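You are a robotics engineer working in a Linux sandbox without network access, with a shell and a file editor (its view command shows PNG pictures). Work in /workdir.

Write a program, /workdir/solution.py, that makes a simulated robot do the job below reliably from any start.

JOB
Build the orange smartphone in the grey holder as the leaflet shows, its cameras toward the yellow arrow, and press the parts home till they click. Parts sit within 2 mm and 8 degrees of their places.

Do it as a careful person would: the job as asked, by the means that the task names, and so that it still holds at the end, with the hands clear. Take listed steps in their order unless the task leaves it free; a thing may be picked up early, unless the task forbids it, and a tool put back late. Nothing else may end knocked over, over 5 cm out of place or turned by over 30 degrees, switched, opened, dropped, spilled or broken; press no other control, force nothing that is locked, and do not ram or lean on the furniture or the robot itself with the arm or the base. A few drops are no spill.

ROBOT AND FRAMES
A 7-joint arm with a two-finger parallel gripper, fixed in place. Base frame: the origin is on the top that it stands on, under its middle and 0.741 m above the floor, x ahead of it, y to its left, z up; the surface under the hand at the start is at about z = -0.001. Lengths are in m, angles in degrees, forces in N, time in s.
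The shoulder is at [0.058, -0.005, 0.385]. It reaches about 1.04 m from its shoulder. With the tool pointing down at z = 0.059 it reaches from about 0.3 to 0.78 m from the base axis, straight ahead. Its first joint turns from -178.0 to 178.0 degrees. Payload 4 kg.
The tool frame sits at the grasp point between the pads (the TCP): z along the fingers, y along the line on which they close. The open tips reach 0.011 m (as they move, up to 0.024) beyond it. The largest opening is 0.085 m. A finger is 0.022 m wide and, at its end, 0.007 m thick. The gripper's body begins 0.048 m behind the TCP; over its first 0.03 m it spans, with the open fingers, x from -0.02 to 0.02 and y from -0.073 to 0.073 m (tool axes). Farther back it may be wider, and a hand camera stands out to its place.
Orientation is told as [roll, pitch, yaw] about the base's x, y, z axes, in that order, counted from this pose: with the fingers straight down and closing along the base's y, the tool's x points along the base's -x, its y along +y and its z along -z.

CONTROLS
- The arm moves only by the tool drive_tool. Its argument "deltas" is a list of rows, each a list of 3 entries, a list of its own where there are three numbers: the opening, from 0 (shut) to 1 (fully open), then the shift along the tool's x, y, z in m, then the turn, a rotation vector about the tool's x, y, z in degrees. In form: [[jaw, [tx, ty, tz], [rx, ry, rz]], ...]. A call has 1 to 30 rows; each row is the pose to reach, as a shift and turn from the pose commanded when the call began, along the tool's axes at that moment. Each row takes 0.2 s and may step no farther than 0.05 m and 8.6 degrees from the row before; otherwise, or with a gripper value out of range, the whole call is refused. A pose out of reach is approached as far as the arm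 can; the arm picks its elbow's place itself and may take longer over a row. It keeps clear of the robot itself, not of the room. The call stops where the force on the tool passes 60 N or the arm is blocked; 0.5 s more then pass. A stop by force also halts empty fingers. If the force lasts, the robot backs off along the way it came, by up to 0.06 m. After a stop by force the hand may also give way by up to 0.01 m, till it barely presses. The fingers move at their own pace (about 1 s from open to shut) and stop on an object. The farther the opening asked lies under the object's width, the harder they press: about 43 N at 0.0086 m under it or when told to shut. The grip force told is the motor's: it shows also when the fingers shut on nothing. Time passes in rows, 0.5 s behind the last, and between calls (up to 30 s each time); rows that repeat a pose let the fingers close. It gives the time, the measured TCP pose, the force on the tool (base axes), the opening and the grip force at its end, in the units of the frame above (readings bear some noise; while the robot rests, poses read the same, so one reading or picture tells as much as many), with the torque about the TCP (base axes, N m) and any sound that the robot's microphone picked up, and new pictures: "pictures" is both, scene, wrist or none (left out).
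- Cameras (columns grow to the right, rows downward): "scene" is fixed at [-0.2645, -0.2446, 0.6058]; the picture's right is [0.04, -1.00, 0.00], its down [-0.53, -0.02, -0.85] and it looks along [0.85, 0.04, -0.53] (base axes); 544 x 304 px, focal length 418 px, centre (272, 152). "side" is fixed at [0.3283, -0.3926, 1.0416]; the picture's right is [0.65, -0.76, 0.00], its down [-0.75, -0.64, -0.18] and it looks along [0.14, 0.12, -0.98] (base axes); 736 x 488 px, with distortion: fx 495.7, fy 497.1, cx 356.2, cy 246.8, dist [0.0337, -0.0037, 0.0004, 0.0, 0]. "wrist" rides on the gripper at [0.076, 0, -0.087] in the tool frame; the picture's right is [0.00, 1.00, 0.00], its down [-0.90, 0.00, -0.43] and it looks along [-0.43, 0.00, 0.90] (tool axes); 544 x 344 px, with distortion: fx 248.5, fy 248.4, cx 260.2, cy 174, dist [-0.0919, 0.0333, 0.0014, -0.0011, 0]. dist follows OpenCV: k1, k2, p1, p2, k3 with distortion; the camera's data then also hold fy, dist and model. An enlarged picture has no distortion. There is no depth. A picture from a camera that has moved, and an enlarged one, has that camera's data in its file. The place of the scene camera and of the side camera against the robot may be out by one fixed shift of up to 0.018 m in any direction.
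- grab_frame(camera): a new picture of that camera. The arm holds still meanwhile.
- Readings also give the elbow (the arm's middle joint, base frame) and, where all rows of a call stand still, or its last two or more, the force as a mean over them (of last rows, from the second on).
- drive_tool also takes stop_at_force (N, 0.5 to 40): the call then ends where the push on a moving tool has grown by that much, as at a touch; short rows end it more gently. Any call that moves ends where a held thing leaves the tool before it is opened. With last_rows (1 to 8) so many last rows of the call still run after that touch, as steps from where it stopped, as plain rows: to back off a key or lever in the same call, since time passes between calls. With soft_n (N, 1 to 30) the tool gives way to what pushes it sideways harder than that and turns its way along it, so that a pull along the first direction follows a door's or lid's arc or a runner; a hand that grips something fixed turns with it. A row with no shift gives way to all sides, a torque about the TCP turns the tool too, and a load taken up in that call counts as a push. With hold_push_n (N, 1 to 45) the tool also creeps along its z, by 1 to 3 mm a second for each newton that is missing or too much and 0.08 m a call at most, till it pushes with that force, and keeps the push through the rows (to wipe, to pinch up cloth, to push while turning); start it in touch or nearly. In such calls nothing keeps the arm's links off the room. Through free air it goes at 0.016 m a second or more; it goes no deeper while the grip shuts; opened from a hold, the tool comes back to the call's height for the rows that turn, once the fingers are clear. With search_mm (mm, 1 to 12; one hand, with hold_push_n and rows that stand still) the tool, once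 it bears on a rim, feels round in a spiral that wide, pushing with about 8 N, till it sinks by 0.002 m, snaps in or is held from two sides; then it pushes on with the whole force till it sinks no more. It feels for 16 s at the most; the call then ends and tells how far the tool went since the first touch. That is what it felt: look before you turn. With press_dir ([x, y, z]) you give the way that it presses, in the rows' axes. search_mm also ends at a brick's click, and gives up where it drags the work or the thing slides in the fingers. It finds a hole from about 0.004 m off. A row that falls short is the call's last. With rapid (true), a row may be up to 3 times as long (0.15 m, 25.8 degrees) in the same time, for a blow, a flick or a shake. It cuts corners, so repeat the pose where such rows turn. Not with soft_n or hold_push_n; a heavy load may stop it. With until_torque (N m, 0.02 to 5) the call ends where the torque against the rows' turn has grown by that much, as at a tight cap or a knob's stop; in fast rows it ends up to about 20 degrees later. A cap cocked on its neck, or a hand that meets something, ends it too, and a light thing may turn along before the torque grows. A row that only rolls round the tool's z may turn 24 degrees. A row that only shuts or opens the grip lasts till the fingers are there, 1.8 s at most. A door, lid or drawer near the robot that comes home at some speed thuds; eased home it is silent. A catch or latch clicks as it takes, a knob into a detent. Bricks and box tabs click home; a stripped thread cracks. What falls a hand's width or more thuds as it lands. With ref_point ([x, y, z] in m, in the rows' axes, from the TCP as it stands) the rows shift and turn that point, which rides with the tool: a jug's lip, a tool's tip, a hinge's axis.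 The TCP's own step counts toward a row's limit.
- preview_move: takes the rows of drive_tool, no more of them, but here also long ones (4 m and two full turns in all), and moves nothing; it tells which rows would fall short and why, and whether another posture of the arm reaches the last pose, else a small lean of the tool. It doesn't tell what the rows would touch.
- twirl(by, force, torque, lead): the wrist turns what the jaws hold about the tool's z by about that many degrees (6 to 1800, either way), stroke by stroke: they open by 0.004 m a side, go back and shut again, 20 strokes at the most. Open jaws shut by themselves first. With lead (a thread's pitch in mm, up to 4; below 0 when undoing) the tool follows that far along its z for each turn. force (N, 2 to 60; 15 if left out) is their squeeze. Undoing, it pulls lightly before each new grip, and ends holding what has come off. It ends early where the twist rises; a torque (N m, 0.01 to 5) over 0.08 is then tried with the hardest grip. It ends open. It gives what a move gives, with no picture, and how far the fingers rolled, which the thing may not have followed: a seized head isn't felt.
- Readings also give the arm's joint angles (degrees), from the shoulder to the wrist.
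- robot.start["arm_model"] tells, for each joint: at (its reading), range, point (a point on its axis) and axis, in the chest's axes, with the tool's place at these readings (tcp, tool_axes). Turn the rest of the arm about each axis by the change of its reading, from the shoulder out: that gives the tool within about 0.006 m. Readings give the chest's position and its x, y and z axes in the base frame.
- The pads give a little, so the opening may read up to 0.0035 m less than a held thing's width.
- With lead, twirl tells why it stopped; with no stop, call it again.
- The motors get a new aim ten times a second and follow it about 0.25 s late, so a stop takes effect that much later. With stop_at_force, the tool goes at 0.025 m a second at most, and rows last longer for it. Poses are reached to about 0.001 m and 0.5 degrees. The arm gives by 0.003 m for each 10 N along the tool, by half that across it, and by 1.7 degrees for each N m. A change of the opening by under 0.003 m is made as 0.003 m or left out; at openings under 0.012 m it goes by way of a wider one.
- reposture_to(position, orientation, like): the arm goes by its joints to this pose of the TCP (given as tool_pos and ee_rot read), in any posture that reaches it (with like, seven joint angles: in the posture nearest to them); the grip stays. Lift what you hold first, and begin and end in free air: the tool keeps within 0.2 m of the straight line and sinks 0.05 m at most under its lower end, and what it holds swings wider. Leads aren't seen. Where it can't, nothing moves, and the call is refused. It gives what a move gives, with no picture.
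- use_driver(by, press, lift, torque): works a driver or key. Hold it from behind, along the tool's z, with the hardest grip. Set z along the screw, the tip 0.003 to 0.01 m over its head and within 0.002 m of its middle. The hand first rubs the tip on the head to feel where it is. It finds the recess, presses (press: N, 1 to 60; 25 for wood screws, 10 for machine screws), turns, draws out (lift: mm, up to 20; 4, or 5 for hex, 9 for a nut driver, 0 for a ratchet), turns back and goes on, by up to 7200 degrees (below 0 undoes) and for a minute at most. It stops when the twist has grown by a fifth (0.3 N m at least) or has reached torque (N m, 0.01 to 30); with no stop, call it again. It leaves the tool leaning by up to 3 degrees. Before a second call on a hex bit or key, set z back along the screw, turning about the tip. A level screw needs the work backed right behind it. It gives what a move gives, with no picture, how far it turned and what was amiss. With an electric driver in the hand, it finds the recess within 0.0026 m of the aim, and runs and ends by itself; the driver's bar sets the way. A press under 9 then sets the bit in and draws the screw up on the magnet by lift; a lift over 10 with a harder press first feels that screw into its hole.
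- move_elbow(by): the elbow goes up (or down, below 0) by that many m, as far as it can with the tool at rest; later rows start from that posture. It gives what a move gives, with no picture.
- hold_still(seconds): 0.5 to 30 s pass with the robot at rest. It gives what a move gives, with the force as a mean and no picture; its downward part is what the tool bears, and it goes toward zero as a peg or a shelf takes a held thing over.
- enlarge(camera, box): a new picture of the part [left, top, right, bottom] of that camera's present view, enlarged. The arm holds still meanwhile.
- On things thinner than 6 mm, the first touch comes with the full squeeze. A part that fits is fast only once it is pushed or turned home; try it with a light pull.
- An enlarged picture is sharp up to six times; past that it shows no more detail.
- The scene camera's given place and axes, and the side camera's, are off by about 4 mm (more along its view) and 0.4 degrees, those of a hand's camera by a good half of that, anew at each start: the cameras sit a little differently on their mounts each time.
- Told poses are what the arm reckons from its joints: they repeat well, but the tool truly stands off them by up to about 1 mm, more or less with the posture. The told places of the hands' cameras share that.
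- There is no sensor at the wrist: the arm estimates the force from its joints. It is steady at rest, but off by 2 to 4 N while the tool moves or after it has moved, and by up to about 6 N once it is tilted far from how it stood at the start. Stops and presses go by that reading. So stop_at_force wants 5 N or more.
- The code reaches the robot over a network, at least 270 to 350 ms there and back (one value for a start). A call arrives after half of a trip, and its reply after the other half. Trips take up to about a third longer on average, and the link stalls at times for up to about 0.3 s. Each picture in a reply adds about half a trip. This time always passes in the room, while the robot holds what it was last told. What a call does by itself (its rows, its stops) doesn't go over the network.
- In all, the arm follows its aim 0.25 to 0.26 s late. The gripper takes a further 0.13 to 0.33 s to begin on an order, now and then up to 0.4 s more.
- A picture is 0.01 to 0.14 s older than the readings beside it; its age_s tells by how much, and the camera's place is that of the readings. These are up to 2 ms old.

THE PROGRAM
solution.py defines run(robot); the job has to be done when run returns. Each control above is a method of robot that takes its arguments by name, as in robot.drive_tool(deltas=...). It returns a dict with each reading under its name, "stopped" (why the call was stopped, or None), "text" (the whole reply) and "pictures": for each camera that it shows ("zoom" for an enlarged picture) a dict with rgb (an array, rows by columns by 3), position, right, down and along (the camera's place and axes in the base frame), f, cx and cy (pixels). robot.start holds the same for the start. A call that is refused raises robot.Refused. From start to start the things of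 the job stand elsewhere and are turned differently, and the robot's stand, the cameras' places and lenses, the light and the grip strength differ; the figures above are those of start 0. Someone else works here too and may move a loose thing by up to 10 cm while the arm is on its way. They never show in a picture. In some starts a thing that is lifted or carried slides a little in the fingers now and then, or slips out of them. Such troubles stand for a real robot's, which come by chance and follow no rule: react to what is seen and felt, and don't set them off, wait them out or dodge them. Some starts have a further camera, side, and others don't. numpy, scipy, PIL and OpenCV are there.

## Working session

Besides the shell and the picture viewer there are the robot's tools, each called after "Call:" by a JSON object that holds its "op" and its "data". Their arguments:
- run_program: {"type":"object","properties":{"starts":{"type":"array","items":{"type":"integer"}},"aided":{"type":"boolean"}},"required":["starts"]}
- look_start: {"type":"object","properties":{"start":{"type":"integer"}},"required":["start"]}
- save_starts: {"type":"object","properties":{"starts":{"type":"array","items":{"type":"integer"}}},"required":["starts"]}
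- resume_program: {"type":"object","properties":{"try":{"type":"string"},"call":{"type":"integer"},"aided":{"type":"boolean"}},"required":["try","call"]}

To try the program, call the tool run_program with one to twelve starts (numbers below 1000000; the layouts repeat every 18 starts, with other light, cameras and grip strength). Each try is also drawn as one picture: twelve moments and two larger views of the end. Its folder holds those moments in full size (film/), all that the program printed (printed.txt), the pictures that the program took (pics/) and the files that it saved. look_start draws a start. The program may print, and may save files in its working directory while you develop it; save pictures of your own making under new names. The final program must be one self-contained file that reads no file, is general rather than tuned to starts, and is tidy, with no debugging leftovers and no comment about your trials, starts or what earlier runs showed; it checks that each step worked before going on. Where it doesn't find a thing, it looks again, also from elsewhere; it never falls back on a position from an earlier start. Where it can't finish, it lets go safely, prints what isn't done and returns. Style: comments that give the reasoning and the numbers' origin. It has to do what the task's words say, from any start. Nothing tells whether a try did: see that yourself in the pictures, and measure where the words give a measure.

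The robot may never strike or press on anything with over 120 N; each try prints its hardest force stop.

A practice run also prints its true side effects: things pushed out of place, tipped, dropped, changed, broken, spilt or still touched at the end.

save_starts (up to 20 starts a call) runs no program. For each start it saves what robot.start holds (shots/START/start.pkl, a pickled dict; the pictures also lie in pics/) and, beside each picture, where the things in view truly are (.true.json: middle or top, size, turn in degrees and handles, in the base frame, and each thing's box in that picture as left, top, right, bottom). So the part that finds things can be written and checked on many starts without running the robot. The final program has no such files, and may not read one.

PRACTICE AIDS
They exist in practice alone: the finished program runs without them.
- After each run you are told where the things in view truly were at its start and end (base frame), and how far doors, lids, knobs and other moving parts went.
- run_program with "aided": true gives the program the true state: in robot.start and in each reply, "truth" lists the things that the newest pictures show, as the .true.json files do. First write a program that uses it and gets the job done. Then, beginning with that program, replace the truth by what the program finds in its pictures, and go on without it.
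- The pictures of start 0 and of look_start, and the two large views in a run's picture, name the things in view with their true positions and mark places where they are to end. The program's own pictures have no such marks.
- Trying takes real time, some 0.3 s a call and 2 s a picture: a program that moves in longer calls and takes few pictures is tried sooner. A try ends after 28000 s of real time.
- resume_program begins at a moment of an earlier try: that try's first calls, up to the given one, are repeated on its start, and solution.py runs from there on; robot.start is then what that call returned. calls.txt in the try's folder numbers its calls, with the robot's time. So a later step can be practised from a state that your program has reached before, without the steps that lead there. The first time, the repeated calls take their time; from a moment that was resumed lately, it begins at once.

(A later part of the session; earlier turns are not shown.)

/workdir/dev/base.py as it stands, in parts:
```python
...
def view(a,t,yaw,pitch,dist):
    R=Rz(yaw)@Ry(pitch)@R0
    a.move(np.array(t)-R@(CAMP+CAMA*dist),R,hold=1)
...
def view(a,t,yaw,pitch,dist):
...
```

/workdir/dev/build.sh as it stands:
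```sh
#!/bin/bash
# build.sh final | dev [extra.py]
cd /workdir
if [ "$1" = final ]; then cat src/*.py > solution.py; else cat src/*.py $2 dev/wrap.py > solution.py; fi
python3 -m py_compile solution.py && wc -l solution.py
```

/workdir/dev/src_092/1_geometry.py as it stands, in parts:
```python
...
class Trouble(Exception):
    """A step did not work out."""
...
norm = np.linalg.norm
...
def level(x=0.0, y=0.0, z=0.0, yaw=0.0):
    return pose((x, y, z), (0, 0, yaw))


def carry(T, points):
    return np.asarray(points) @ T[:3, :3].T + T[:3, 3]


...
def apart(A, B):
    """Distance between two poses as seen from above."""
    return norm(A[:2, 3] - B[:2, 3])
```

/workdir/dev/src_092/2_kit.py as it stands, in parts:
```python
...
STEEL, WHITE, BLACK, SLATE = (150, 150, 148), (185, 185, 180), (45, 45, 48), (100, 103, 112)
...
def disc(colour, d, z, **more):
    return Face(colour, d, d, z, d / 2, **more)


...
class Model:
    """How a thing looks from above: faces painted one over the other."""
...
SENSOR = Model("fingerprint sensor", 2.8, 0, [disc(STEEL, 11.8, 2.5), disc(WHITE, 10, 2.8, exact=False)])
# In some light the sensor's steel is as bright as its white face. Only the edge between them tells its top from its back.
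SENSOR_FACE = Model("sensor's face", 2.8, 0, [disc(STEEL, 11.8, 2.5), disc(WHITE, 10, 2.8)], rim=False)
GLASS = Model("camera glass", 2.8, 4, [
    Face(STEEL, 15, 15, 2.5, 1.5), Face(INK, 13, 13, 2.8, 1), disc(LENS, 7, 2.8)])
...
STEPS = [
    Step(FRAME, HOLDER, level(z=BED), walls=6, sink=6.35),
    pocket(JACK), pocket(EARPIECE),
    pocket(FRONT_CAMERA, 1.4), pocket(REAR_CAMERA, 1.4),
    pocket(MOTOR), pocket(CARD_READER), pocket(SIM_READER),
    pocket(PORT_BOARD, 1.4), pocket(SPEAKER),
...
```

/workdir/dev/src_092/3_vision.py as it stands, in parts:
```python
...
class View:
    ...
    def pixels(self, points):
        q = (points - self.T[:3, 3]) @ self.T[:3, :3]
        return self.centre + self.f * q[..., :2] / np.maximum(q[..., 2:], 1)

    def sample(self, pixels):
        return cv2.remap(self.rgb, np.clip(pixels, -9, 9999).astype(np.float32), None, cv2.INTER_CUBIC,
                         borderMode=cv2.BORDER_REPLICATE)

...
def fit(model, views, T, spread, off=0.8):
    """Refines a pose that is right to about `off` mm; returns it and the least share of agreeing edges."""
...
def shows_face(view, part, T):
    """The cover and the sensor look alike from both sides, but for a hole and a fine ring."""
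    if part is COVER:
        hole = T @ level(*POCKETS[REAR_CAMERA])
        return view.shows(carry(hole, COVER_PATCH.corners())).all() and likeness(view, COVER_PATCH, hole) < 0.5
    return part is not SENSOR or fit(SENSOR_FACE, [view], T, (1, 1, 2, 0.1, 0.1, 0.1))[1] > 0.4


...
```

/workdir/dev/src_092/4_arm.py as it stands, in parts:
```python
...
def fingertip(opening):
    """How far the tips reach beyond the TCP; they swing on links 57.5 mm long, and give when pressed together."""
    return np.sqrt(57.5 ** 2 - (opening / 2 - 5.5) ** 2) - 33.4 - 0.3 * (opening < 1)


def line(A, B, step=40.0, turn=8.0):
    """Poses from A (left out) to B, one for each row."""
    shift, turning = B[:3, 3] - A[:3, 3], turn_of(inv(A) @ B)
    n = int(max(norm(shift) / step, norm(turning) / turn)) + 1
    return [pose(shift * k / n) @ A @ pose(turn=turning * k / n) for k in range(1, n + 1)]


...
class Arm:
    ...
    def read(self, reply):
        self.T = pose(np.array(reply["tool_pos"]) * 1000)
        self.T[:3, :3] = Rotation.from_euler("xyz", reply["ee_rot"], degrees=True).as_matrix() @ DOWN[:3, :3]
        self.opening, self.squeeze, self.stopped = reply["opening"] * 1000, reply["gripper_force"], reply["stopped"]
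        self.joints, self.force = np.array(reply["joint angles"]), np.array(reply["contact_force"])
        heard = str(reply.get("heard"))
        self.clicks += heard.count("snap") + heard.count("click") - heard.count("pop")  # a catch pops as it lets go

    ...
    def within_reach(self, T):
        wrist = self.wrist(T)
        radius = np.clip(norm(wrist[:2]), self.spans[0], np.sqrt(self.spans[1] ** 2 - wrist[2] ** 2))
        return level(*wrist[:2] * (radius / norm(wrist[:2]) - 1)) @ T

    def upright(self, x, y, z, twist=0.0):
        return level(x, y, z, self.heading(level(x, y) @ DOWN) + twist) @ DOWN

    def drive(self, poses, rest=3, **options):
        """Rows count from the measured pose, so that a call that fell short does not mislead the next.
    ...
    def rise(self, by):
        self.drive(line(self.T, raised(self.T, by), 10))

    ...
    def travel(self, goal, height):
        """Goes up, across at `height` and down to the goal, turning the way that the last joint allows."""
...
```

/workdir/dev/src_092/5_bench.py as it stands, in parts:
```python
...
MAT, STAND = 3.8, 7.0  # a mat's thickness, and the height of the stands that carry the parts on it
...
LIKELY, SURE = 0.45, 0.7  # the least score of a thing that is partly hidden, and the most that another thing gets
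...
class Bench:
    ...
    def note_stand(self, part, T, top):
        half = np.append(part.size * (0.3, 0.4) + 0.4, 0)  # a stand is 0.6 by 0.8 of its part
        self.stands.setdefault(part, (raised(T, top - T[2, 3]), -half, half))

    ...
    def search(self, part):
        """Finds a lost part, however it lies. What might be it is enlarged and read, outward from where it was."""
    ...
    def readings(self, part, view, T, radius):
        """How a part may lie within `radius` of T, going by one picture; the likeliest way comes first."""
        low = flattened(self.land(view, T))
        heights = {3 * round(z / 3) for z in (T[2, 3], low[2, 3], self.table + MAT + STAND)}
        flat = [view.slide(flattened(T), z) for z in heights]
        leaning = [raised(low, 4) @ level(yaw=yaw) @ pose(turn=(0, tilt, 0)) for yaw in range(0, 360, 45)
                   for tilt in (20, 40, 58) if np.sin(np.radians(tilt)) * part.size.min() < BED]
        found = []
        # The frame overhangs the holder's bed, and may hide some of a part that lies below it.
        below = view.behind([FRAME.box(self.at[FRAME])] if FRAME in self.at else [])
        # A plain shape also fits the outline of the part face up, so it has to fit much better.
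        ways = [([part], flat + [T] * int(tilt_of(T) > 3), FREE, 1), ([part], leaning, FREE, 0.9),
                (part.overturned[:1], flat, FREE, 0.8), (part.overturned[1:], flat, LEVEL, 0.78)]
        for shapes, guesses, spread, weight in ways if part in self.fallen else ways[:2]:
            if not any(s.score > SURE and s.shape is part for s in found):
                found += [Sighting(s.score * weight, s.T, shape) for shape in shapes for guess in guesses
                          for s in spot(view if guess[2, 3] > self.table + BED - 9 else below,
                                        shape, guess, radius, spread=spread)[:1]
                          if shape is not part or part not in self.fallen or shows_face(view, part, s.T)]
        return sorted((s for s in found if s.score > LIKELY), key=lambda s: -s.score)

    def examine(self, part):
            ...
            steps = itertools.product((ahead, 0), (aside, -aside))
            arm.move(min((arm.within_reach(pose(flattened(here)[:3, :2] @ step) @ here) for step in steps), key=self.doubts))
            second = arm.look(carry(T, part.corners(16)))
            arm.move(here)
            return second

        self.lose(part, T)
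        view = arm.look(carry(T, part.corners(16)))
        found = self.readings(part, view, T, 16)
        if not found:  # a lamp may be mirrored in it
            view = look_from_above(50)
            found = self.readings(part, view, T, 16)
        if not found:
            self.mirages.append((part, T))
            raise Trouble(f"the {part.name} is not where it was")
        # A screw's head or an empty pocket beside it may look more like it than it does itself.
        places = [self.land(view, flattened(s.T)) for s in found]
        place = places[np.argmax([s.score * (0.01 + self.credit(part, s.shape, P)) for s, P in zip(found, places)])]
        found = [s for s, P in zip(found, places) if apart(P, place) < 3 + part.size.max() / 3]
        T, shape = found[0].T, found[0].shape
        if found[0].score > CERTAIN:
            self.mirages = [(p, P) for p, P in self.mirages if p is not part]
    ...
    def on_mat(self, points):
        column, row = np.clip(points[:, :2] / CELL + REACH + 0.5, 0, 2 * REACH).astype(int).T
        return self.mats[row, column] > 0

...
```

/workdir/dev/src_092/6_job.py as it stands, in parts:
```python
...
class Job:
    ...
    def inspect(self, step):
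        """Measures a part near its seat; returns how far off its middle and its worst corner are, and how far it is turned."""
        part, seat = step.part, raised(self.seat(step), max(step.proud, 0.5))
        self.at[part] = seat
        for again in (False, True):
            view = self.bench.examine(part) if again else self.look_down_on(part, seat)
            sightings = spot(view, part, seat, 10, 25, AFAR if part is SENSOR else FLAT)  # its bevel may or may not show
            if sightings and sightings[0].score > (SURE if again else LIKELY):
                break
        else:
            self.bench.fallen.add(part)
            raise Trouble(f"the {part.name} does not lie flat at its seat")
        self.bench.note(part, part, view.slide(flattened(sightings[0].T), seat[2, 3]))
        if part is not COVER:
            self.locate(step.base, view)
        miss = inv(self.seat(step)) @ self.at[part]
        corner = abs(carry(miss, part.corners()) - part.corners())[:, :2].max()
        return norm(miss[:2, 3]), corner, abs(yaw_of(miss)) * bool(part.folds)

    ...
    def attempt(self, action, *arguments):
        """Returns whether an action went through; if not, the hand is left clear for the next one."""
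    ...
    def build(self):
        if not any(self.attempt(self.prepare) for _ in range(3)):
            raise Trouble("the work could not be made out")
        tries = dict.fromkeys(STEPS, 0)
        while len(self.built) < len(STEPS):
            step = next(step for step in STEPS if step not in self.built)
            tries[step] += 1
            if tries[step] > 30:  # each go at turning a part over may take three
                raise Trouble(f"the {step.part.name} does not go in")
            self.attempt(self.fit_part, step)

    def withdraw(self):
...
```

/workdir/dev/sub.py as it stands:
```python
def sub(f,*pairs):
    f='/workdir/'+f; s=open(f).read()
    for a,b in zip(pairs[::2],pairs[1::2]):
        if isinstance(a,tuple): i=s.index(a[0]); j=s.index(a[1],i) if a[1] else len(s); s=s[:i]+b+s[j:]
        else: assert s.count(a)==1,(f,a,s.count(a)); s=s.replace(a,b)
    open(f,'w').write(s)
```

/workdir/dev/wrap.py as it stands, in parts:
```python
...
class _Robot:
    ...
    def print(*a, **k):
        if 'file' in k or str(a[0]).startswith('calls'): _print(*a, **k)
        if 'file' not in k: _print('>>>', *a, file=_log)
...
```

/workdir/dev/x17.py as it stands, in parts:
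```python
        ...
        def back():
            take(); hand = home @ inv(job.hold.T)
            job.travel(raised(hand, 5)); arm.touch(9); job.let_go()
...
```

```bash
cd /workdir && grep -n "======\|snap\|pop\|>>>" runs/086_start133/log.txt | tail -12 | cut -c1-200; python3 - <<'E'
import re,glob,numpy as np
d=[]
for f in glob.glob('runs/092*/log.txt')+glob.glob('runs/086*/log.txt')+glob.glob('runs/084*/log.txt'):
    seen=set()
    for p in open(f).read().split('RES ====== ')[1:]:
        name=p.split(' call')[0]
        if name in seen or name in('frame','battery','main board','orange cover') or 'bracket' in name: continue
        seen.add(name)
        a=re.search(r'RES plan .*? \d (\[.*?\])',p); b=re.search(r'RES examine \d+ \d (\[.*?\])',p)
        if a and b: d.append((round(float(np.hypot(*(np.array(eval(a[1]))-eval(b[1]))[:2])),1),name,f[5:18]))
print(len(d),sorted(d)[-12:])
E
python3 - <<'E'
exec(open('/workdir/dev/sub.py').read())
sub('src/2_kit.py','''# In some light the sensor's steel is as bright as its white face. Only the edge between them tells its top from its back.
SENSOR_FACE = Model("sensor's face", 2.8, 0, [disc(STEEL, 11.8, 2.5), disc(WHITE, 10, 2.8)], rim=False)
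''','')
sub('src/3_vision.py','''    return part is not SENSOR or fit(SENSOR_FACE, [view], T, (1, 1, 2, 0.1, 0.1, 0.1))[1] > 0.4
''','''    if part is SENSOR:
        # In some light its white inset and the steel round it differ by only 3 %, so the step is averaged over sectors.
        inset, steel = (carry(T, [(r * np.cos(t), r * np.sin(t), 2.65) for t in np.linspace(0, 2 * np.pi, 144)])
                        for r in (4.5, 5.1))
        step = np.diff(np.log(np.maximum(view.sample(view.pixels(np.array([inset, steel]))), 0) + 15), axis=0)
        return np.median(norm(step.reshape(12, -1, 3).mean(1), axis=1)) > 0.018  # the plain back varies by 1 %
    return True
''')
sub('src/5_bench.py','''        found = []
        # The frame overhangs''','''        found, fallen = [], part in self.fallen or part is SENSOR  # whose back would pass for its top
        # The frame overhangs''',
'in ways if part in self.fallen else ways[:2]','in ways if fallen else ways[:2]',
'if shape is not part or part not in self.fallen or shows_face','if shape is not part or not fallen or shows_face',
'''            found = self.readings(part, view, T, 16)
        if not found:
''','''            found = self.readings(part, view, T, 16)
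        on_stand = part.size.max() < 30 and part not in self.fallen and self.on_mat(T[None, :3, 3]).all()
        if on_stand and not (found and apart(found[0].T, T) < 6):  # knocked off, it has left the stand in the fingers' way
            self.note_stand(part, T, self.table + MAT + STAND)
        if not found:
''')
sub('src/6_job.py','''            if sightings and sightings[0].score > (SURE if again else LIKELY):
                break
''','''            sightings = [s for s in sightings[:1] if part is not SENSOR or shows_face(view, part, s.T)]
            if sightings and sightings[0].score > (SURE if again else LIKELY):
                break
''','does not lie flat at its seat','does not lie flat and face up at its seat',
'''        tries = dict.fromkeys(STEPS, 0)
        while len(self.built) < len(STEPS):
            step = next(step for step in STEPS if step not in self.built)
            tries[step] += 1
            if tries[step] > 30:  # each go at turning a part over may take three
                raise Trouble(f"the {step.part.name} does not go in")
            self.attempt(self.fit_part, step)
''','''        tries = {step: [] for step in STEPS}  # how long each one took
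        while len(self.built) < len(STEPS):
            step, begun = next(step for step in STEPS if step not in self.built), self.arm.time
            # Each go at turning a part over may take three tries, and a search of the whole table takes some 400 s.
            if len(tries[step]) >= 30 or sum(tries[step]) > 3000:
                raise Trouble(f"the {step.part.name} does not go in")
            self.attempt(self.fit_part, step)
            tries[step].append(self.arm.time - begun)
''')
sub('src/4_arm.py','''        self.joints, self.force = np.array(reply["joint angles"]), np.array(reply["contact_force"])
''','''        self.joints, self.force, self.time = np.array(reply["joint angles"]), np.array(reply["contact_force"]), reply["time"]
''')
E
cat > dev/x18.py <<'E'

# ---- experiment: knock the sensor (and sometimes the glass) off its stand without telling the bench
_fp_x = Job.fit_part; _done_x = set()
def _fp_x2(s, step):
    if step.part is SENSOR and step not in _done_x and SENSOR in s.at:
        _done_x.add(step); arm = s.arm; r = np.random.default_rng()
        P = arm.within_reach(arm.upright(*s.at[SENSOR][:2, 3], s.bench.table + MAT + STAND + 1.0 + fingertip(0), r.uniform(-100, 100)))
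        sg = r.choice([-1, 1]); arm.jaw = 0
        s.travel(P @ level(y=-sg * 18))
        arm.drive(line(arm.T, P @ level(y=-sg * 1), r.choice([2, 5, 9])))
        arm.rise(40)
    return _fp_x(s, step)
Job.fit_part = _fp_x2
E
echo '{"tries":14,"real":1100,"calls":900,"only":["frame","cover","sensor"]}' > dev/cfg.json; dev/build.sh dev dev/x18.py; awk 'length>130' src/*.py; rm -rf runs/089*/{v,pics,state} runs/09[013456]*/{v,pics,state} runs/097_start208/pics
```

```text
1154:692 drive<press<seat_part<fit_part<_fp2<attempt 2  t 1362.2 [557.7, -294.2, 47.5] [-0.3, -0.2, 45.0] F [-6.1, 1.7, 26.2] o 0.0 26.8   {'heard': 'snap'}
1223:   # RES ====== orange cover call 741 real 1339
1246:   # RES ====== orange cover call 757 real 1378
1411:>>> the orange cover does not go home as it lies
1413:   # RES ====== orange cover call 876 real 1656
1481:918 drive<press<seat_part<fit_part<_fp2<attempt 2  t 1829.5 [593.2, -258.6, 49.7] [-0.1, -0.3, 44.9] F [-3.1, 2.0, 17.3] o 0.0 26.6   {'heard': 'snap'}
1484:   # RES ====== fingerprint sensor call 920 real 1711
1534:948 drive<press<seat_part<fit_part<_fp2<attempt 2  t 1887.2 [610.2, -240.3, 51.5] [-0.1, -0.2, 135.3] F [-2.2, 0.7, 9.7] o 0.0 26.5   {'heard': 'snap'}
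1537:   # RES ====== camera glass call 950 real 1755
1591:982 drive<press<seat_part<fit_part<_fp2<attempt 2  t 1950.0 [615.9, -209.9, 51.8] [-0.1, -0.1, 135.3] F [-3.8, 1.9, 14.0] o 0.0 26.9   {'heard': 'snap'}
1601:>>> The phone is built.
1602:>>> calls 990 real 1811 cpu 150
466 [(5.5, 'front camera', '084_start117/'), (5.5, 'headphone jack', '092_start157/'), (5.5, 'rear camera', '084_start121/'), (5.6, 'rear camera', '086_start133/'), (5.9, 'charging port board', '086_start146/'), (5.9, 'vibration motor', '086_start133/'), (6.0, 'front camera', '086_start134/'), (6.4, 'earpiece', '084_start121/'), (6.4, 'front camera', '092_start157/'), (6.6, 'large shield', '086_start133/'), (19.4, 'camera glass', '092_start160/'), (19.4, 'fingerprint sensor', '092_start160/')]
2049 solution.py
```

```bash
cd /workdir && python3 - <<'E'
exec(open('/workdir/dev/sub.py').read())
sub('src/5_bench.py','''        on_stand = part.size.max() < 30 and part not in self.fallen and self.on_mat(T[None, :3, 3]).all()
        if on_stand and not (found and apart(found[0].T, T) < 6):  # knocked off, it has left the stand in the fingers' way
            self.note_stand(part, T, self.table + MAT + STAND)
''','''        # A small part that has been knocked off its stand leaves that in the fingers' way. Seen from afar, T is good to 8 mm.
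        top = self.table + MAT + STAND
        if part.size.max() < 30 and part not in self.fallen and self.on_mat(T[None, :3, 3]).all() and all(
                apart(s.T, T) > 8 and s.T[2, 3] < top - 2 for s in found[:1]):
            self.note_stand(part, T, top)
''')
E
dev/build.sh dev dev/x18.py; awk 'length>130' src/*.py
```

```text
2051 solution.py
```

Call:
{"op": "run_program", "data": {"starts": [163,164,165,167,168,169,170,171]}}

```text
start 163: the program ran to its end; ended at 610 s after 261 calls; force stops 0; side effects: none; picture: runs/098_start163/film.png
truly, at the start (base frame, m): small phone frame middle [0.408, -0.133, 0.004], turned -44.0 degrees; phone earpiece middle [0.511, 0.018, 0.003], turned -44.0 degrees; headphone jack middle [0.446, 0.08, 0.004], turned -44.0 degrees; sim reader middle [0.392, -0.042, 0.003], turned -44.0 degrees; memory card reader middle [0.359, -0.01, 0.003], turned -44.0 degrees; vibration motor middle [0.354, -0.082, 0.003], turned -44.0 degrees; phone loudspeaker middle [0.5, -0.406, 0.004], turned -60.0 degrees; rear camera middle [0.544, -0.014, 0.004], turned -44.0 degrees; front camera middle [0.478, 0.049, 0.004], turned -44.0 degrees; small main board middle [0.489, -0.045, 0.003], turned -44.0 degrees; large shield middle [0.439, 0.003, 0.003], turned -44.0 degrees; small shield middle [0.403, 0.038, 0.003], turned -44.0 degrees; charging port board middle [0.292, -0.092, 0.004], turned -44.0 degrees; small phone battery middle [0.439, -0.45, 0.004], turned -60.0 degrees; wide board bracket middle [0.411, -0.304, -0.007], turned 153.0 degrees; narrow antenna bracket middle [0.641, -0.35, 0.001], turned -60.0 degrees
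truly, at the end (base frame, m): small phone frame middle [0.525, -0.227, 0.017], turned -57.0 degrees; phone earpiece middle [0.511, 0.018, 0.003], turned -44.0 degrees; headphone jack middle [0.446, 0.08, 0.004], turned -44.0 degrees; sim reader middle [0.392, -0.042, 0.003], turned -44.0 degrees; memory card reader middle [0.359, -0.01, 0.003], turned -44.0 degrees; vibration motor middle [0.354, -0.082, 0.003], turned -44.0 degrees; phone loudspeaker middle [0.502, -0.408, 0.004], turned -60.0 degrees; rear camera middle [0.544, -0.014, 0.004], turned -44.0 degrees; front camera middle [0.478, 0.049, 0.004], turned -44.0 degrees; small main board middle [0.489, -0.045, 0.003], turned -44.0 degrees; large shield middle [0.439, 0.003, 0.003], turned -44.0 degrees; small shield middle [0.403, 0.038, 0.003], turned -44.0 degrees; charging port board middle [0.292, -0.092, 0.004], turned -44.0 degrees; small phone battery middle [0.441, -0.452, 0.004], turned -60.0 degrees; wide board bracket middle [0.411, -0.304, -0.007], turned 153.0 degrees; narrow antenna bracket middle [0.642, -0.351, 0.001], turned -60.0 degrees
calls 261 real 514 cpu 109

start 164: the program ran to its end; ended at 1069 s after 654 calls; force stops 0; side effects: none; picture: runs/098_start164/film.png
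truly, at the start (base frame, m): small phone frame middle [0.473, 0.1, 0.012], turned 3.0 degrees; phone earpiece middle [0.434, 0.278, 0.012], turned 3.0 degrees; headphone jack middle [0.344, 0.273, 0.012], turned 3.0 degrees; sim reader middle [0.397, 0.151, 0.012], turned 3.0 degrees; memory card reader middle [0.351, 0.148, 0.012], turned 3.0 degrees; vibration motor middle [0.399, 0.096, 0.012], turned 3.0 degrees; phone loudspeaker middle [0.706, 0.151, 0.012], turned -16.0 degrees; rear camera middle [0.48, 0.28, 0.012], turned 3.0 degrees; front camera middle [0.388, 0.275, 0.012], turned 3.0 degrees; small main board middle [0.465, 0.219, 0.011], turned 3.0 degrees; large shield middle [0.395, 0.216, 0.011], turned 3.0 degrees; small shield middle [0.345, 0.213, 0.011], turned 3.0 degrees; charging port board middle [0.364, 0.044, 0.012], turned 3.0 degrees; small phone battery middle [0.692, 0.077, 0.012], turned -16.0 degrees; wide board bracket middle [0.686, 0.257, 0.008], turned 145.0 degrees; narrow antenna bracket middle [0.768, 0.289, 0.009], turned -16.0 degrees
truly, at the end (base frame, m): small phone frame middle [0.607, 0.19, 0.025], turned -11.0 degrees; phone earpiece middle [0.434, 0.278, 0.012], turned 3.0 degrees; headphone jack middle [0.344, 0.273, 0.012], turned 3.0 degrees; sim reader middle [0.397, 0.151, 0.012], turned 3.0 degrees; memory card reader middle [0.351, 0.148, 0.012], turned 3.0 degrees; vibration motor middle [0.399, 0.096, 0.012], turned 3.0 degrees; phone loudspeaker middle [0.705, 0.151, 0.012], turned -16.0 degrees; rear camera middle [0.48, 0.28, 0.012], turned 3.0 degrees; front camera middle [0.388, 0.275, 0.012], turned 3.0 degrees; small main board middle [0.465, 0.219, 0.011], turned 3.0 degrees; large shield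 middle [0.395, 0.216, 0.011], turned 3.0 degrees; small shield middle [0.345, 0.213, 0.011], turned 3.0 degrees; charging port board middle [0.364, 0.044, 0.012], turned 3.0 degrees; small phone battery middle [0.692, 0.077, 0.012], turned -16.0 degrees; wide board bracket middle [0.686, 0.257, 0.008], turned 145.0 degrees; narrow antenna bracket middle [0.767, 0.289, 0.009], turned -16.0 degrees
calls 655 real 1101 cpu 327

start 165: the program ran to its end; ended at 814 s after 454 calls; force stops 0; side effects: none; picture: runs/098_start165/film.png
truly, at the start (base frame, m): small phone frame middle [0.315, 0.206, 0.006], turned -117.0 degrees; phone earpiece middle [0.489, 0.153, 0.005], turned -117.0 degrees; headphone jack middle [0.529, 0.233, 0.006], turned -117.0 degrees; sim reader middle [0.397, 0.248, 0.005], turned -117.0 degrees; memory card reader middle [0.418, 0.289, 0.005], turned -117.0 degrees; phone loudspeaker middle [0.309, -0.073, 0.006], turned -123.0 degrees; rear camera middle [0.469, 0.111, 0.006], turned -117.0 degrees; front camera middle [0.51, 0.194, 0.006], turned -117.0 degrees; small main board middle [0.423, 0.154, 0.005], turned -117.0 degrees; large shield middle [0.454, 0.217, 0.005], turned -117.0 degrees; small shield middle [0.477, 0.262, 0.005], turned -117.0 degrees; charging port board middle [0.32, 0.329, 0.006], turned -117.0 degrees; small phone battery middle [0.242, -0.038, 0.006], turned -123.0 degrees; wide board bracket middle [0.491, -0.055, -0.005], turned -138.0 degrees; narrow antenna bracket middle [0.422, -0.174, 0.003], turned -123.0 degrees; orange phone cover middle [0.222, -0.208, -0.003], turned 74.0 degrees
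truly, at the end (base frame, m): small phone frame middle [0.333, 0.214, 0.006], turned -117.0 degrees; phone earpiece middle [0.489, 0.152, 0.005], turned -116.0 degrees; headphone jack middle [0.529, 0.232, 0.006], turned -116.0 degrees; sim reader middle [0.397, 0.247, 0.005], turned -117.0 degrees; memory card reader middle [0.417, 0.288, 0.005], turned -117.0 degrees; vibration motor middle [0.348, 0.272, 0.005], turned -117.0 degrees; phone loudspeaker middle [0.309, -0.073, 0.006], turned -123.0 degrees; rear camera middle [0.469, 0.111, 0.006], turned -116.0 degrees; front camera middle [0.51, 0.193, 0.006], turned -117.0 degrees; small main board middle [0.423, 0.154, 0.005], turned -116.0 degrees; large shield middle [0.454, 0.216, 0.005], turned -117.0 degrees; small shield middle [0.476, 0.261, 0.005], turned -116.0 degrees; charging port board middle [0.32, 0.328, 0.006], turned -117.0 degrees; small phone battery middle [0.242, -0.038, 0.006], turned -123.0 degrees; wide board bracket middle [0.491, -0.055, -0.005], turned -138.0 degrees; narrow antenna bracket middle [0.422, -0.174, 0.003], turned -123.0 degrees
calls 454 real 606 cpu 69

start 167: the program ran to its end; ended at 1113 s after 628 calls; force stops 0; side effects: none; picture: runs/098_start167/film.png
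truly, at the start (base frame, m): small phone frame middle [0.406, 0.135, 0.005], turned -123.0 degrees; phone earpiece middle [0.573, 0.062, 0.005], turned -123.0 degrees; headphone jack middle [0.623, 0.137, 0.005], turned -123.0 degrees; sim reader middle [0.493, 0.167, 0.005], turned -123.0 degrees; memory card reader middle [0.518, 0.205, 0.005], turned -123.0 degrees; vibration motor middle [0.447, 0.197, 0.005], turned -123.0 degrees; phone loudspeaker middle [0.267, -0.075, 0.005], turned -137.0 degrees; rear camera middle [0.548, 0.023, 0.006], turned -123.0 degrees; front camera middle [0.598, 0.1, 0.005], turned -123.0 degrees; small main board middle [0.508, 0.071, 0.004], turned -123.0 degrees; large shield middle [0.546, 0.13, 0.005], turned -123.0 degrees; small shield middle [0.573, 0.172, 0.005], turned -123.0 degrees; charging port board middle [0.425, 0.256, 0.005], turned -123.0 degrees; small phone battery middle [0.211, -0.025, 0.005], turned -137.0 degrees; wide board bracket middle [0.229, 0.088, -0.006], turned -169.0 degrees; narrow antenna bracket middle [0.354, -0.2, 0.002], turned -137.0 degrees
truly, at the end (base frame, m): small phone frame middle [0.367, -0.024, 0.018], turned -133.0 degrees; phone earpiece middle [0.573, 0.062, 0.005], turned -123.0 degrees; headphone jack middle [0.623, 0.137, 0.005], turned -123.0 degrees; sim reader middle [0.493, 0.167, 0.005], turned -123.0 degrees; memory card reader middle [0.518, 0.205, 0.005], turned -123.0 degrees; vibration motor middle [0.447, 0.197, 0.005], turned -123.0 degrees; phone loudspeaker middle [0.267, -0.075, 0.005], turned -137.0 degrees; rear camera middle [0.548, 0.023, 0.006], turned -123.0 degrees; front camera middle [0.598, 0.1, 0.005], turned -123.0 degrees; small main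 board middle [0.508, 0.071, 0.004], turned -123.0 degrees; large shield middle [0.546, 0.13, 0.005], turned -123.0 degrees; small shield middle [0.573, 0.172, 0.005], turned -123.0 degrees; charging port board middle [0.425, 0.256, 0.005], turned -123.0 degrees; small phone battery middle [0.211, -0.025, 0.005], turned -137.0 degrees; wide board bracket middle [0.229, 0.088, -0.006], turned -169.0 degrees; narrow antenna bracket middle [0.354, -0.2, 0.002], turned -137.0 degrees
calls 629 real 1100 cpu 314

start 168: the program ran to its end; ended at 332 s after 186 calls; force stops 0; side effects: none; picture: runs/098_start168/film.png
truly, at the start (base frame, m): small phone frame middle [0.39, 0.209, 0.011], turned -122.0 degrees; phone earpiece middle [0.558, 0.138, 0.011], turned -122.0 degrees; headphone jack middle [0.606, 0.214, 0.011], turned -122.0 degrees; sim reader middle [0.476, 0.242, 0.01], turned -122.0 degrees; memory card reader middle [0.501, 0.281, 0.01], turned -122.0 degrees; vibration motor middle [0.43, 0.271, 0.011], turned -122.0 degrees; phone loudspeaker middle [0.302, -0.062, 0.011], turned -124.0 degrees; rear camera middle [0.533, 0.099, 0.011], turned -122.0 degrees; front camera middle [0.583, 0.177, 0.011], turned -122.0 degrees; small main board middle [0.492, 0.146, 0.01], turned -122.0 degrees; large shield middle [0.53, 0.205, 0.01], turned -122.0 degrees; small shield middle [0.557, 0.248, 0.01], turned -122.0 degrees; charging port board middle [0.408, 0.33, 0.011], turned -122.0 degrees; small phone battery middle [0.236, -0.026, 0.011], turned -124.0 degrees; wide board bracket middle [0.403, -0.065, 0.005], turned 4.0 degrees; narrow antenna bracket middle [0.414, -0.164, 0.008], turned -124.0 degrees
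truly, at the end (base frame, m): small phone frame middle [0.383, 0.036, 0.024], turned -124.0 degrees; phone earpiece middle [0.558, 0.138, 0.011], turned -122.0 degrees; headphone jack middle [0.606, 0.214, 0.011], turned -122.0 degrees; sim reader middle [0.476, 0.242, 0.01], turned -122.0 degrees; memory card reader middle [0.501, 0.281, 0.01], turned -122.0 degrees; vibration motor middle [0.43, 0.271, 0.011], turned -122.0 degrees; phone loudspeaker middle [0.302, -0.062, 0.011], turned -124.0 degrees; rear camera middle [0.533, 0.099, 0.011], turned -122.0 degrees; front camera middle [0.583, 0.177, 0.011], turned -122.0 degrees; small main board middle [0.492, 0.146, 0.01], turned -122.0 degrees; large shield middle [0.53, 0.205, 0.01], turned -122.0 degrees; small shield middle [0.557, 0.248, 0.01], turned -122.0 degrees; charging port board middle [0.408, 0.33, 0.011], turned -122.0 degrees; small phone battery middle [0.236, -0.026, 0.011], turned -124.0 degrees; wide board bracket middle [0.403, -0.065, 0.005], turned 4.0 degrees; narrow antenna bracket middle [0.414, -0.164, 0.008], turned -124.0 degrees
calls 186 real 249 cpu 14

start 169: the program ran to its end; ended at 706 s after 151 calls; force stops 0; side effects: none; picture: runs/098_start169/film.png
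truly, at the start (base frame, m): small phone frame middle [0.395, -0.196, 0.01], turned -54.0 degrees; phone earpiece middle [0.522, -0.065, 0.01], turned -54.0 degrees; headphone jack middle [0.469, 0.007, 0.011], turned -54.0 degrees; sim reader middle [0.396, -0.104, 0.01], turned -54.0 degrees; memory card reader middle [0.368, -0.067, 0.01], turned -54.0 degrees; vibration motor middle [0.351, -0.136, 0.01], turned -54.0 degrees; phone loudspeaker middle [0.597, -0.402, 0.011], turned -55.0 degrees; rear camera middle [0.55, -0.102, 0.011], turned -54.0 degrees; front camera middle [0.495, -0.028, 0.011], turned -54.0 degrees; small main board middle [0.491, -0.123, 0.01], turned -54.0 degrees; large shield middle [0.449, -0.067, 0.01], turned -54.0 degrees; small shield middle [0.419, -0.027, 0.01], turned -54.0 degrees; charging port board middle [0.289, -0.135, 0.011], turned -54.0 degrees; small phone battery middle [0.54, -0.451, 0.011], turned -55.0 degrees; wide board bracket middle [0.454, -0.343, 0.0], turned -25.0 degrees; narrow antenna bracket middle [0.733, -0.334, 0.008], turned -55.0 degrees
truly, at the end (base frame, m): small phone frame middle [0.588, -0.256, 0.025], turned -45.0 degrees; phone earpiece middle [0.522, -0.065, 0.01], turned -54.0 degrees; headphone jack middle [0.469, 0.007, 0.011], turned -54.0 degrees; sim reader middle [0.396, -0.104, 0.01], turned -54.0 degrees; memory card reader middle [0.368, -0.067, 0.01], turned -54.0 degrees; vibration motor middle [0.351, -0.136, 0.01], turned -54.0 degrees; phone loudspeaker middle [0.597, -0.402, 0.011], turned -55.0 degrees; rear camera middle [0.55, -0.102, 0.011], turned -54.0 degrees; front camera middle [0.495, -0.028, 0.011], turned -54.0 degrees; small main board middle [0.491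, -0.123, 0.01], turned -54.0 degrees; large shield middle [0.449, -0.067, 0.01], turned -54.0 degrees; small shield middle [0.419, -0.027, 0.01], turned -54.0 degrees; charging port board middle [0.289, -0.135, 0.011], turned -54.0 degrees; small phone battery middle [0.54, -0.451, 0.011], turned -55.0 degrees; wide board bracket middle [0.454, -0.343, 0.0], turned -25.0 degrees; narrow antenna bracket middle [0.733, -0.334, 0.008], turned -55.0 degrees
calls 151 real 1038 cpu 420

start 170: the program ran to its end; ended at 319 s after 169 calls; force stops 0; side effects: none; picture: runs/098_start170/film.png
truly, at the start (base frame, m): small phone frame middle [0.378, -0.197, 0.005], turned -51.0 degrees; phone earpiece middle [0.5, -0.061, 0.005], turned -51.0 degrees; headphone jack middle [0.444, 0.009, 0.006], turned -51.0 degrees; sim reader middle [0.375, -0.105, 0.005], turned -51.0 degrees; memory card reader middle [0.346, -0.069, 0.005], turned -51.0 degrees; vibration motor middle [0.332, -0.139, 0.005], turned -51.0 degrees; phone loudspeaker middle [0.642, -0.361, 0.006], turned -33.0 degrees; rear camera middle [0.528, -0.097, 0.006], turned -51.0 degrees; front camera middle [0.471, -0.025, 0.006], turned -51.0 degrees; small main board middle [0.47, -0.121, 0.005], turned -51.0 degrees; large shield middle [0.427, -0.066, 0.005], turned -51.0 degrees; small shield middle [0.395, -0.027, 0.005], turned -51.0 degrees; charging port board middle [0.269, -0.141, 0.006], turned -51.0 degrees; small phone battery middle [0.607, -0.428, 0.006], turned -33.0 degrees; wide board bracket middle [0.616, -0.1, -0.005], turned -155.0 degrees; narrow antenna bracket middle [0.743, -0.248, 0.003], turned -33.0 degrees
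truly, at the end (base frame, m): small phone frame middle [0.609, -0.205, 0.018], turned -42.0 degrees; phone earpiece middle [0.5, -0.061, 0.005], turned -51.0 degrees; headphone jack middle [0.444, 0.009, 0.006], turned -51.0 degrees; sim reader middle [0.375, -0.105, 0.005], turned -51.0 degrees; memory card reader middle [0.346, -0.069, 0.005], turned -51.0 degrees; vibration motor middle [0.332, -0.139, 0.005], turned -51.0 degrees; phone loudspeaker middle [0.642, -0.361, 0.006], turned -33.0 degrees; rear camera middle [0.528, -0.097, 0.006], turned -51.0 degrees; front camera middle [0.471, -0.025, 0.006], turned -51.0 degrees; small main board middle [0.47, -0.121, 0.005], turned -51.0 degrees; large shield middle [0.427, -0.066, 0.005], turned -51.0 degrees; small shield middle [0.395, -0.027, 0.005], turned -51.0 degrees; charging port board middle [0.269, -0.141, 0.006], turned -51.0 degrees; small phone battery middle [0.607, -0.428, 0.006], turned -33.0 degrees; wide board bracket middle [0.616, -0.1, -0.005], turned -155.0 degrees; narrow antenna bracket middle [0.743, -0.248, 0.003], turned -33.0 degrees
calls 169 real 233 cpu 13

start 171: the program ran to its end; ended at 1085 s after 666 calls; force stops 0; side effects: none; picture: runs/098_start171/film.png
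truly, at the start (base frame, m): small phone frame middle [0.449, 0.058, 0.007], turned -137.0 degrees; phone earpiece middle [0.595, -0.052, 0.007], turned -137.0 degrees; headphone jack middle [0.66, 0.01, 0.007], turned -137.0 degrees; sim reader middle [0.541, 0.069, 0.007], turned -137.0 degrees; memory card reader middle [0.574, 0.1, 0.007], turned -137.0 degrees; vibration motor middle [0.503, 0.109, 0.007], turned -137.0 degrees; phone loudspeaker middle [0.254, -0.109, 0.007], turned -128.0 degrees; rear camera middle [0.561, -0.084, 0.008], turned -137.0 degrees; front camera middle [0.628, -0.021, 0.007], turned -137.0 degrees; small main board middle [0.533, -0.028, 0.007], turned -137.0 degrees; large shield middle [0.584, 0.02, 0.007], turned -137.0 degrees; small shield middle [0.62, 0.055, 0.007], turned -137.0 degrees; charging port board middle [0.496, 0.171, 0.007], turned -137.0 degrees; small phone battery middle [0.19, -0.069, 0.008], turned -128.0 degrees; wide board bracket middle [0.462, -0.058, 0.004], turned 90.0 degrees; narrow antenna bracket middle [0.359, -0.218, 0.004], turned -128.0 degrees
truly, at the end (base frame, m): small phone frame middle [0.385, -0.068, 0.02], turned -137.0 degrees; phone earpiece middle [0.595, -0.052, 0.007], turned -136.0 degrees; headphone jack middle [0.66, 0.01, 0.007], turned -137.0 degrees; sim reader middle [0.541, 0.069, 0.007], turned -136.0 degrees; memory card reader middle [0.574, 0.1, 0.007], turned -137.0 degrees; vibration motor middle [0.503, 0.109, 0.007], turned -137.0 degrees; phone loudspeaker middle [0.254, -0.109, 0.007], turned -128.0 degrees; rear camera middle [0.561, -0.084, 0.008], turned -137.0 degrees; front camera middle [0.628, -0.021, 0.007], turned -137.0 degrees; small main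 board middle [0.533, -0.028, 0.007], turned -137.0 degrees; large shield middle [0.584, 0.02, 0.007], turned -137.0 degrees; small shield middle [0.62, 0.055, 0.007], turned -136.0 degrees; charging port board middle [0.496, 0.171, 0.007], turned -136.0 degrees; small phone battery middle [0.19, -0.069, 0.008], turned -128.0 degrees; wide board bracket middle [0.462, -0.058, 0.004], turned 90.0 degrees; narrow antenna bracket middle [0.359, -0.218, 0.004], turned -128.0 degrees
calls 667 real 1101 cpu 320
```

```bash
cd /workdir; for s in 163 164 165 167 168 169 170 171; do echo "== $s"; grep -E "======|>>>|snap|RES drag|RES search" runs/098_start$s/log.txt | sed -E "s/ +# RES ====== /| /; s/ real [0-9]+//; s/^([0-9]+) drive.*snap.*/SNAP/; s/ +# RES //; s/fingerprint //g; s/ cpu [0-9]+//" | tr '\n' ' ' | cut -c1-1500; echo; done
```

```text
== 163
| frame call 57 | orange cover call 86 search 97 [798.88, -413.93, -9.94, -151.87, 0.0] | orange cover call 114 SNAP | sensor call 152 >>> the sensor is not where it was | sensor call 162 search 183 [494.41, -407.35, -5.94, -56.79, 0.0] >>> the hand met something | sensor call 189 >>> the hand met something | sensor call 195 >>> the hand met something | sensor call 201 >>> the hand met something | sensor call 207 >>> the hand met something | sensor call 213 >>> the hand met something | sensor call 219 >>> the hand met something | sensor call 225 >>> the hand met something | sensor call 231 >>> the hand met something | sensor call 237 >>> the hand met something | sensor call 243 >>> the hand met something | sensor call 249 >>> the hand met something | sensor call 255 >>> the hand met something | sensor call 261 >>> ies') >>> calls 261 

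== 164
| frame call 49 | orange cover call 79 | orange cover call 97 SNAP | sensor call 131 search 185 [702.25, 149.6, 2.66, -11.04, 0.0] >>> the sensor is not where it was | sensor call 191 search 320 [708.53, 145.79, 2.66, -11.04, 0.0] >>> the sensor is not where it was | sensor call 327 search 459 [706.87, 151.92, 2.66, -11.04, 0.0] >>> the sensor is not where it was | sensor call 465 search 597 [708.54, 146.01, 2.66, -11.04, 0.0] >>> the sensor is not where it was | sensor call 603 >>>                                                         ^^^^^^^^^^^^^^^^^^^^^^^^^ >>> calls 655 

== 165
| frame call 73 >>> the fingers missed the frame | frame call 87 >>> the fingers missed the frame | frame call 98 >>> the fingers missed the frame | frame call 146 drag search 160 [313.84, 200.77, -3.34, -116.43, 0.0] >>> the fingers missed the frame | frame call 170 >>> the fingers missed the frame | frame call 180 >>> the fingers missed the frame | frame call 233 drag search 247 [323.42, 225.91, -3.34, -116.13, 0.0] >>> the fingers missed the frame | frame call 258 >>> the fingers missed the frame | frame call 269 >>> the fingers missed the frame | frame call 323 drag search 334 [329.97, 207.12, -3.34, -116.2, 0.0] >>> the fingers missed the frame | frame call 346 >>> the fingers missed the frame | frame call 358 >>> the fingers missed the frame | frame call 419 drag search 433 [334.43, 221.15, -3.34, -116.24, 0.0] >>> the fingers missed the frame | frame call 442 >>> the fingers missed the frame | frame call 454 >>> ies') >>> calls 454 

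== 167
| frame call 60 | orange cover call 88 SNAP | sensor call 125 >>> the sensor is not where it was | sensor call 135 search 164 [266.45, -72.4, -4.34, -132.97, 0.0] >>> the sensor is not where it was | sensor call 170 search 281 [267.89, -71.37, -4.34, -132.97, 0.0] >>> the sensor is not where it was | sensor call 287 search 399 [267.95, -67.51, -4.34, -132.97, 0.0] >>> the sensor is not where it was | sensor call 405 search 516 [265.55, -73.15, -4.34, -132.97, 0.0] >>> the sensor is not where it was | sensor call 522 >>>                                                         ^^^^^^^^^^^^^^^^^^^^^^^^^ >>> calls 629 

== 168
| frame call 73 | orange cover call 99 SNAP | sensor call 144 SNAP >>> The phone is built. >>> calls 186 

== 169
| frame call 45 | orange cover call 75 >>> there is no room to lay the orange cover down >>> there is no room to lay the orange cover down >>> there is no room to lay the orange cover down >>> there is no room to lay the orange cover down >>> there is no room to lay the orange cover down >>> there is no room to lay the orange cover down >>> there is no room to lay the orange cover down >>> there is no room to lay the orange cover down >>> there is no room to lay the orange cover down >>> there is no room to lay the orange cover down >>> there is no room to lay the orange cover down >>> there is no room to lay the orange cover down >>> there is no room to lay the orange cover down >>> there is no room to lay the orange cover down >>> there is no room to lay the orange cover down >>> there is no room to lay the orange cover down >>> there is no room to lay the orange cover down >>> there is no room to lay the orange cover down >>> there is no room to lay the orange cover down >>> there is no room to lay the orange cover down >>> there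 is no room to lay the orange cover down >>> there is no room to lay the orange cover down >>> there is no room to lay the orange cover down >>> there is no room to lay the orange cover down >>> there is no room to lay the orange cover down >>> there is no room to lay the orange cover down >>> there is no room to lay the orange cover down >>> there is no room to lay the orange cover down >>> there is no room to lay the orange cover down >>> there i

== 170
| frame call 44 | orange cover call 81 | orange cover call 97 SNAP | sensor call 133 >>> the arm does not get to its aim | sensor call 139 SNAP >>> The phone is built. >>> calls 169 

== 171
| frame call 58 | orange cover call 91 SNAP | sensor call 134 >>> the sensor is not where it was | sensor call 144 search 251 [251.02, -110.19, -1.84, -136.73, 0.0] >>> the sensor is not where it was | sensor call 264 search 380 [252.42, -109.35, -1.84, -136.73, 0.0] >>> the sensor is not where it was | sensor call 396 search 520 [250.94, -107.54, -1.84, -136.73, 0.0] >>> the sensor is not where it was | sensor call 526 search 657 [247.43, -112.29, -1.84, -136.73, 0.0] >>> the sensor is not where it was | sensor call 663 >>>                                                         ^^^^^^^^^^^^^^^^^^^^^^^^^ >>> calls 667 
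```

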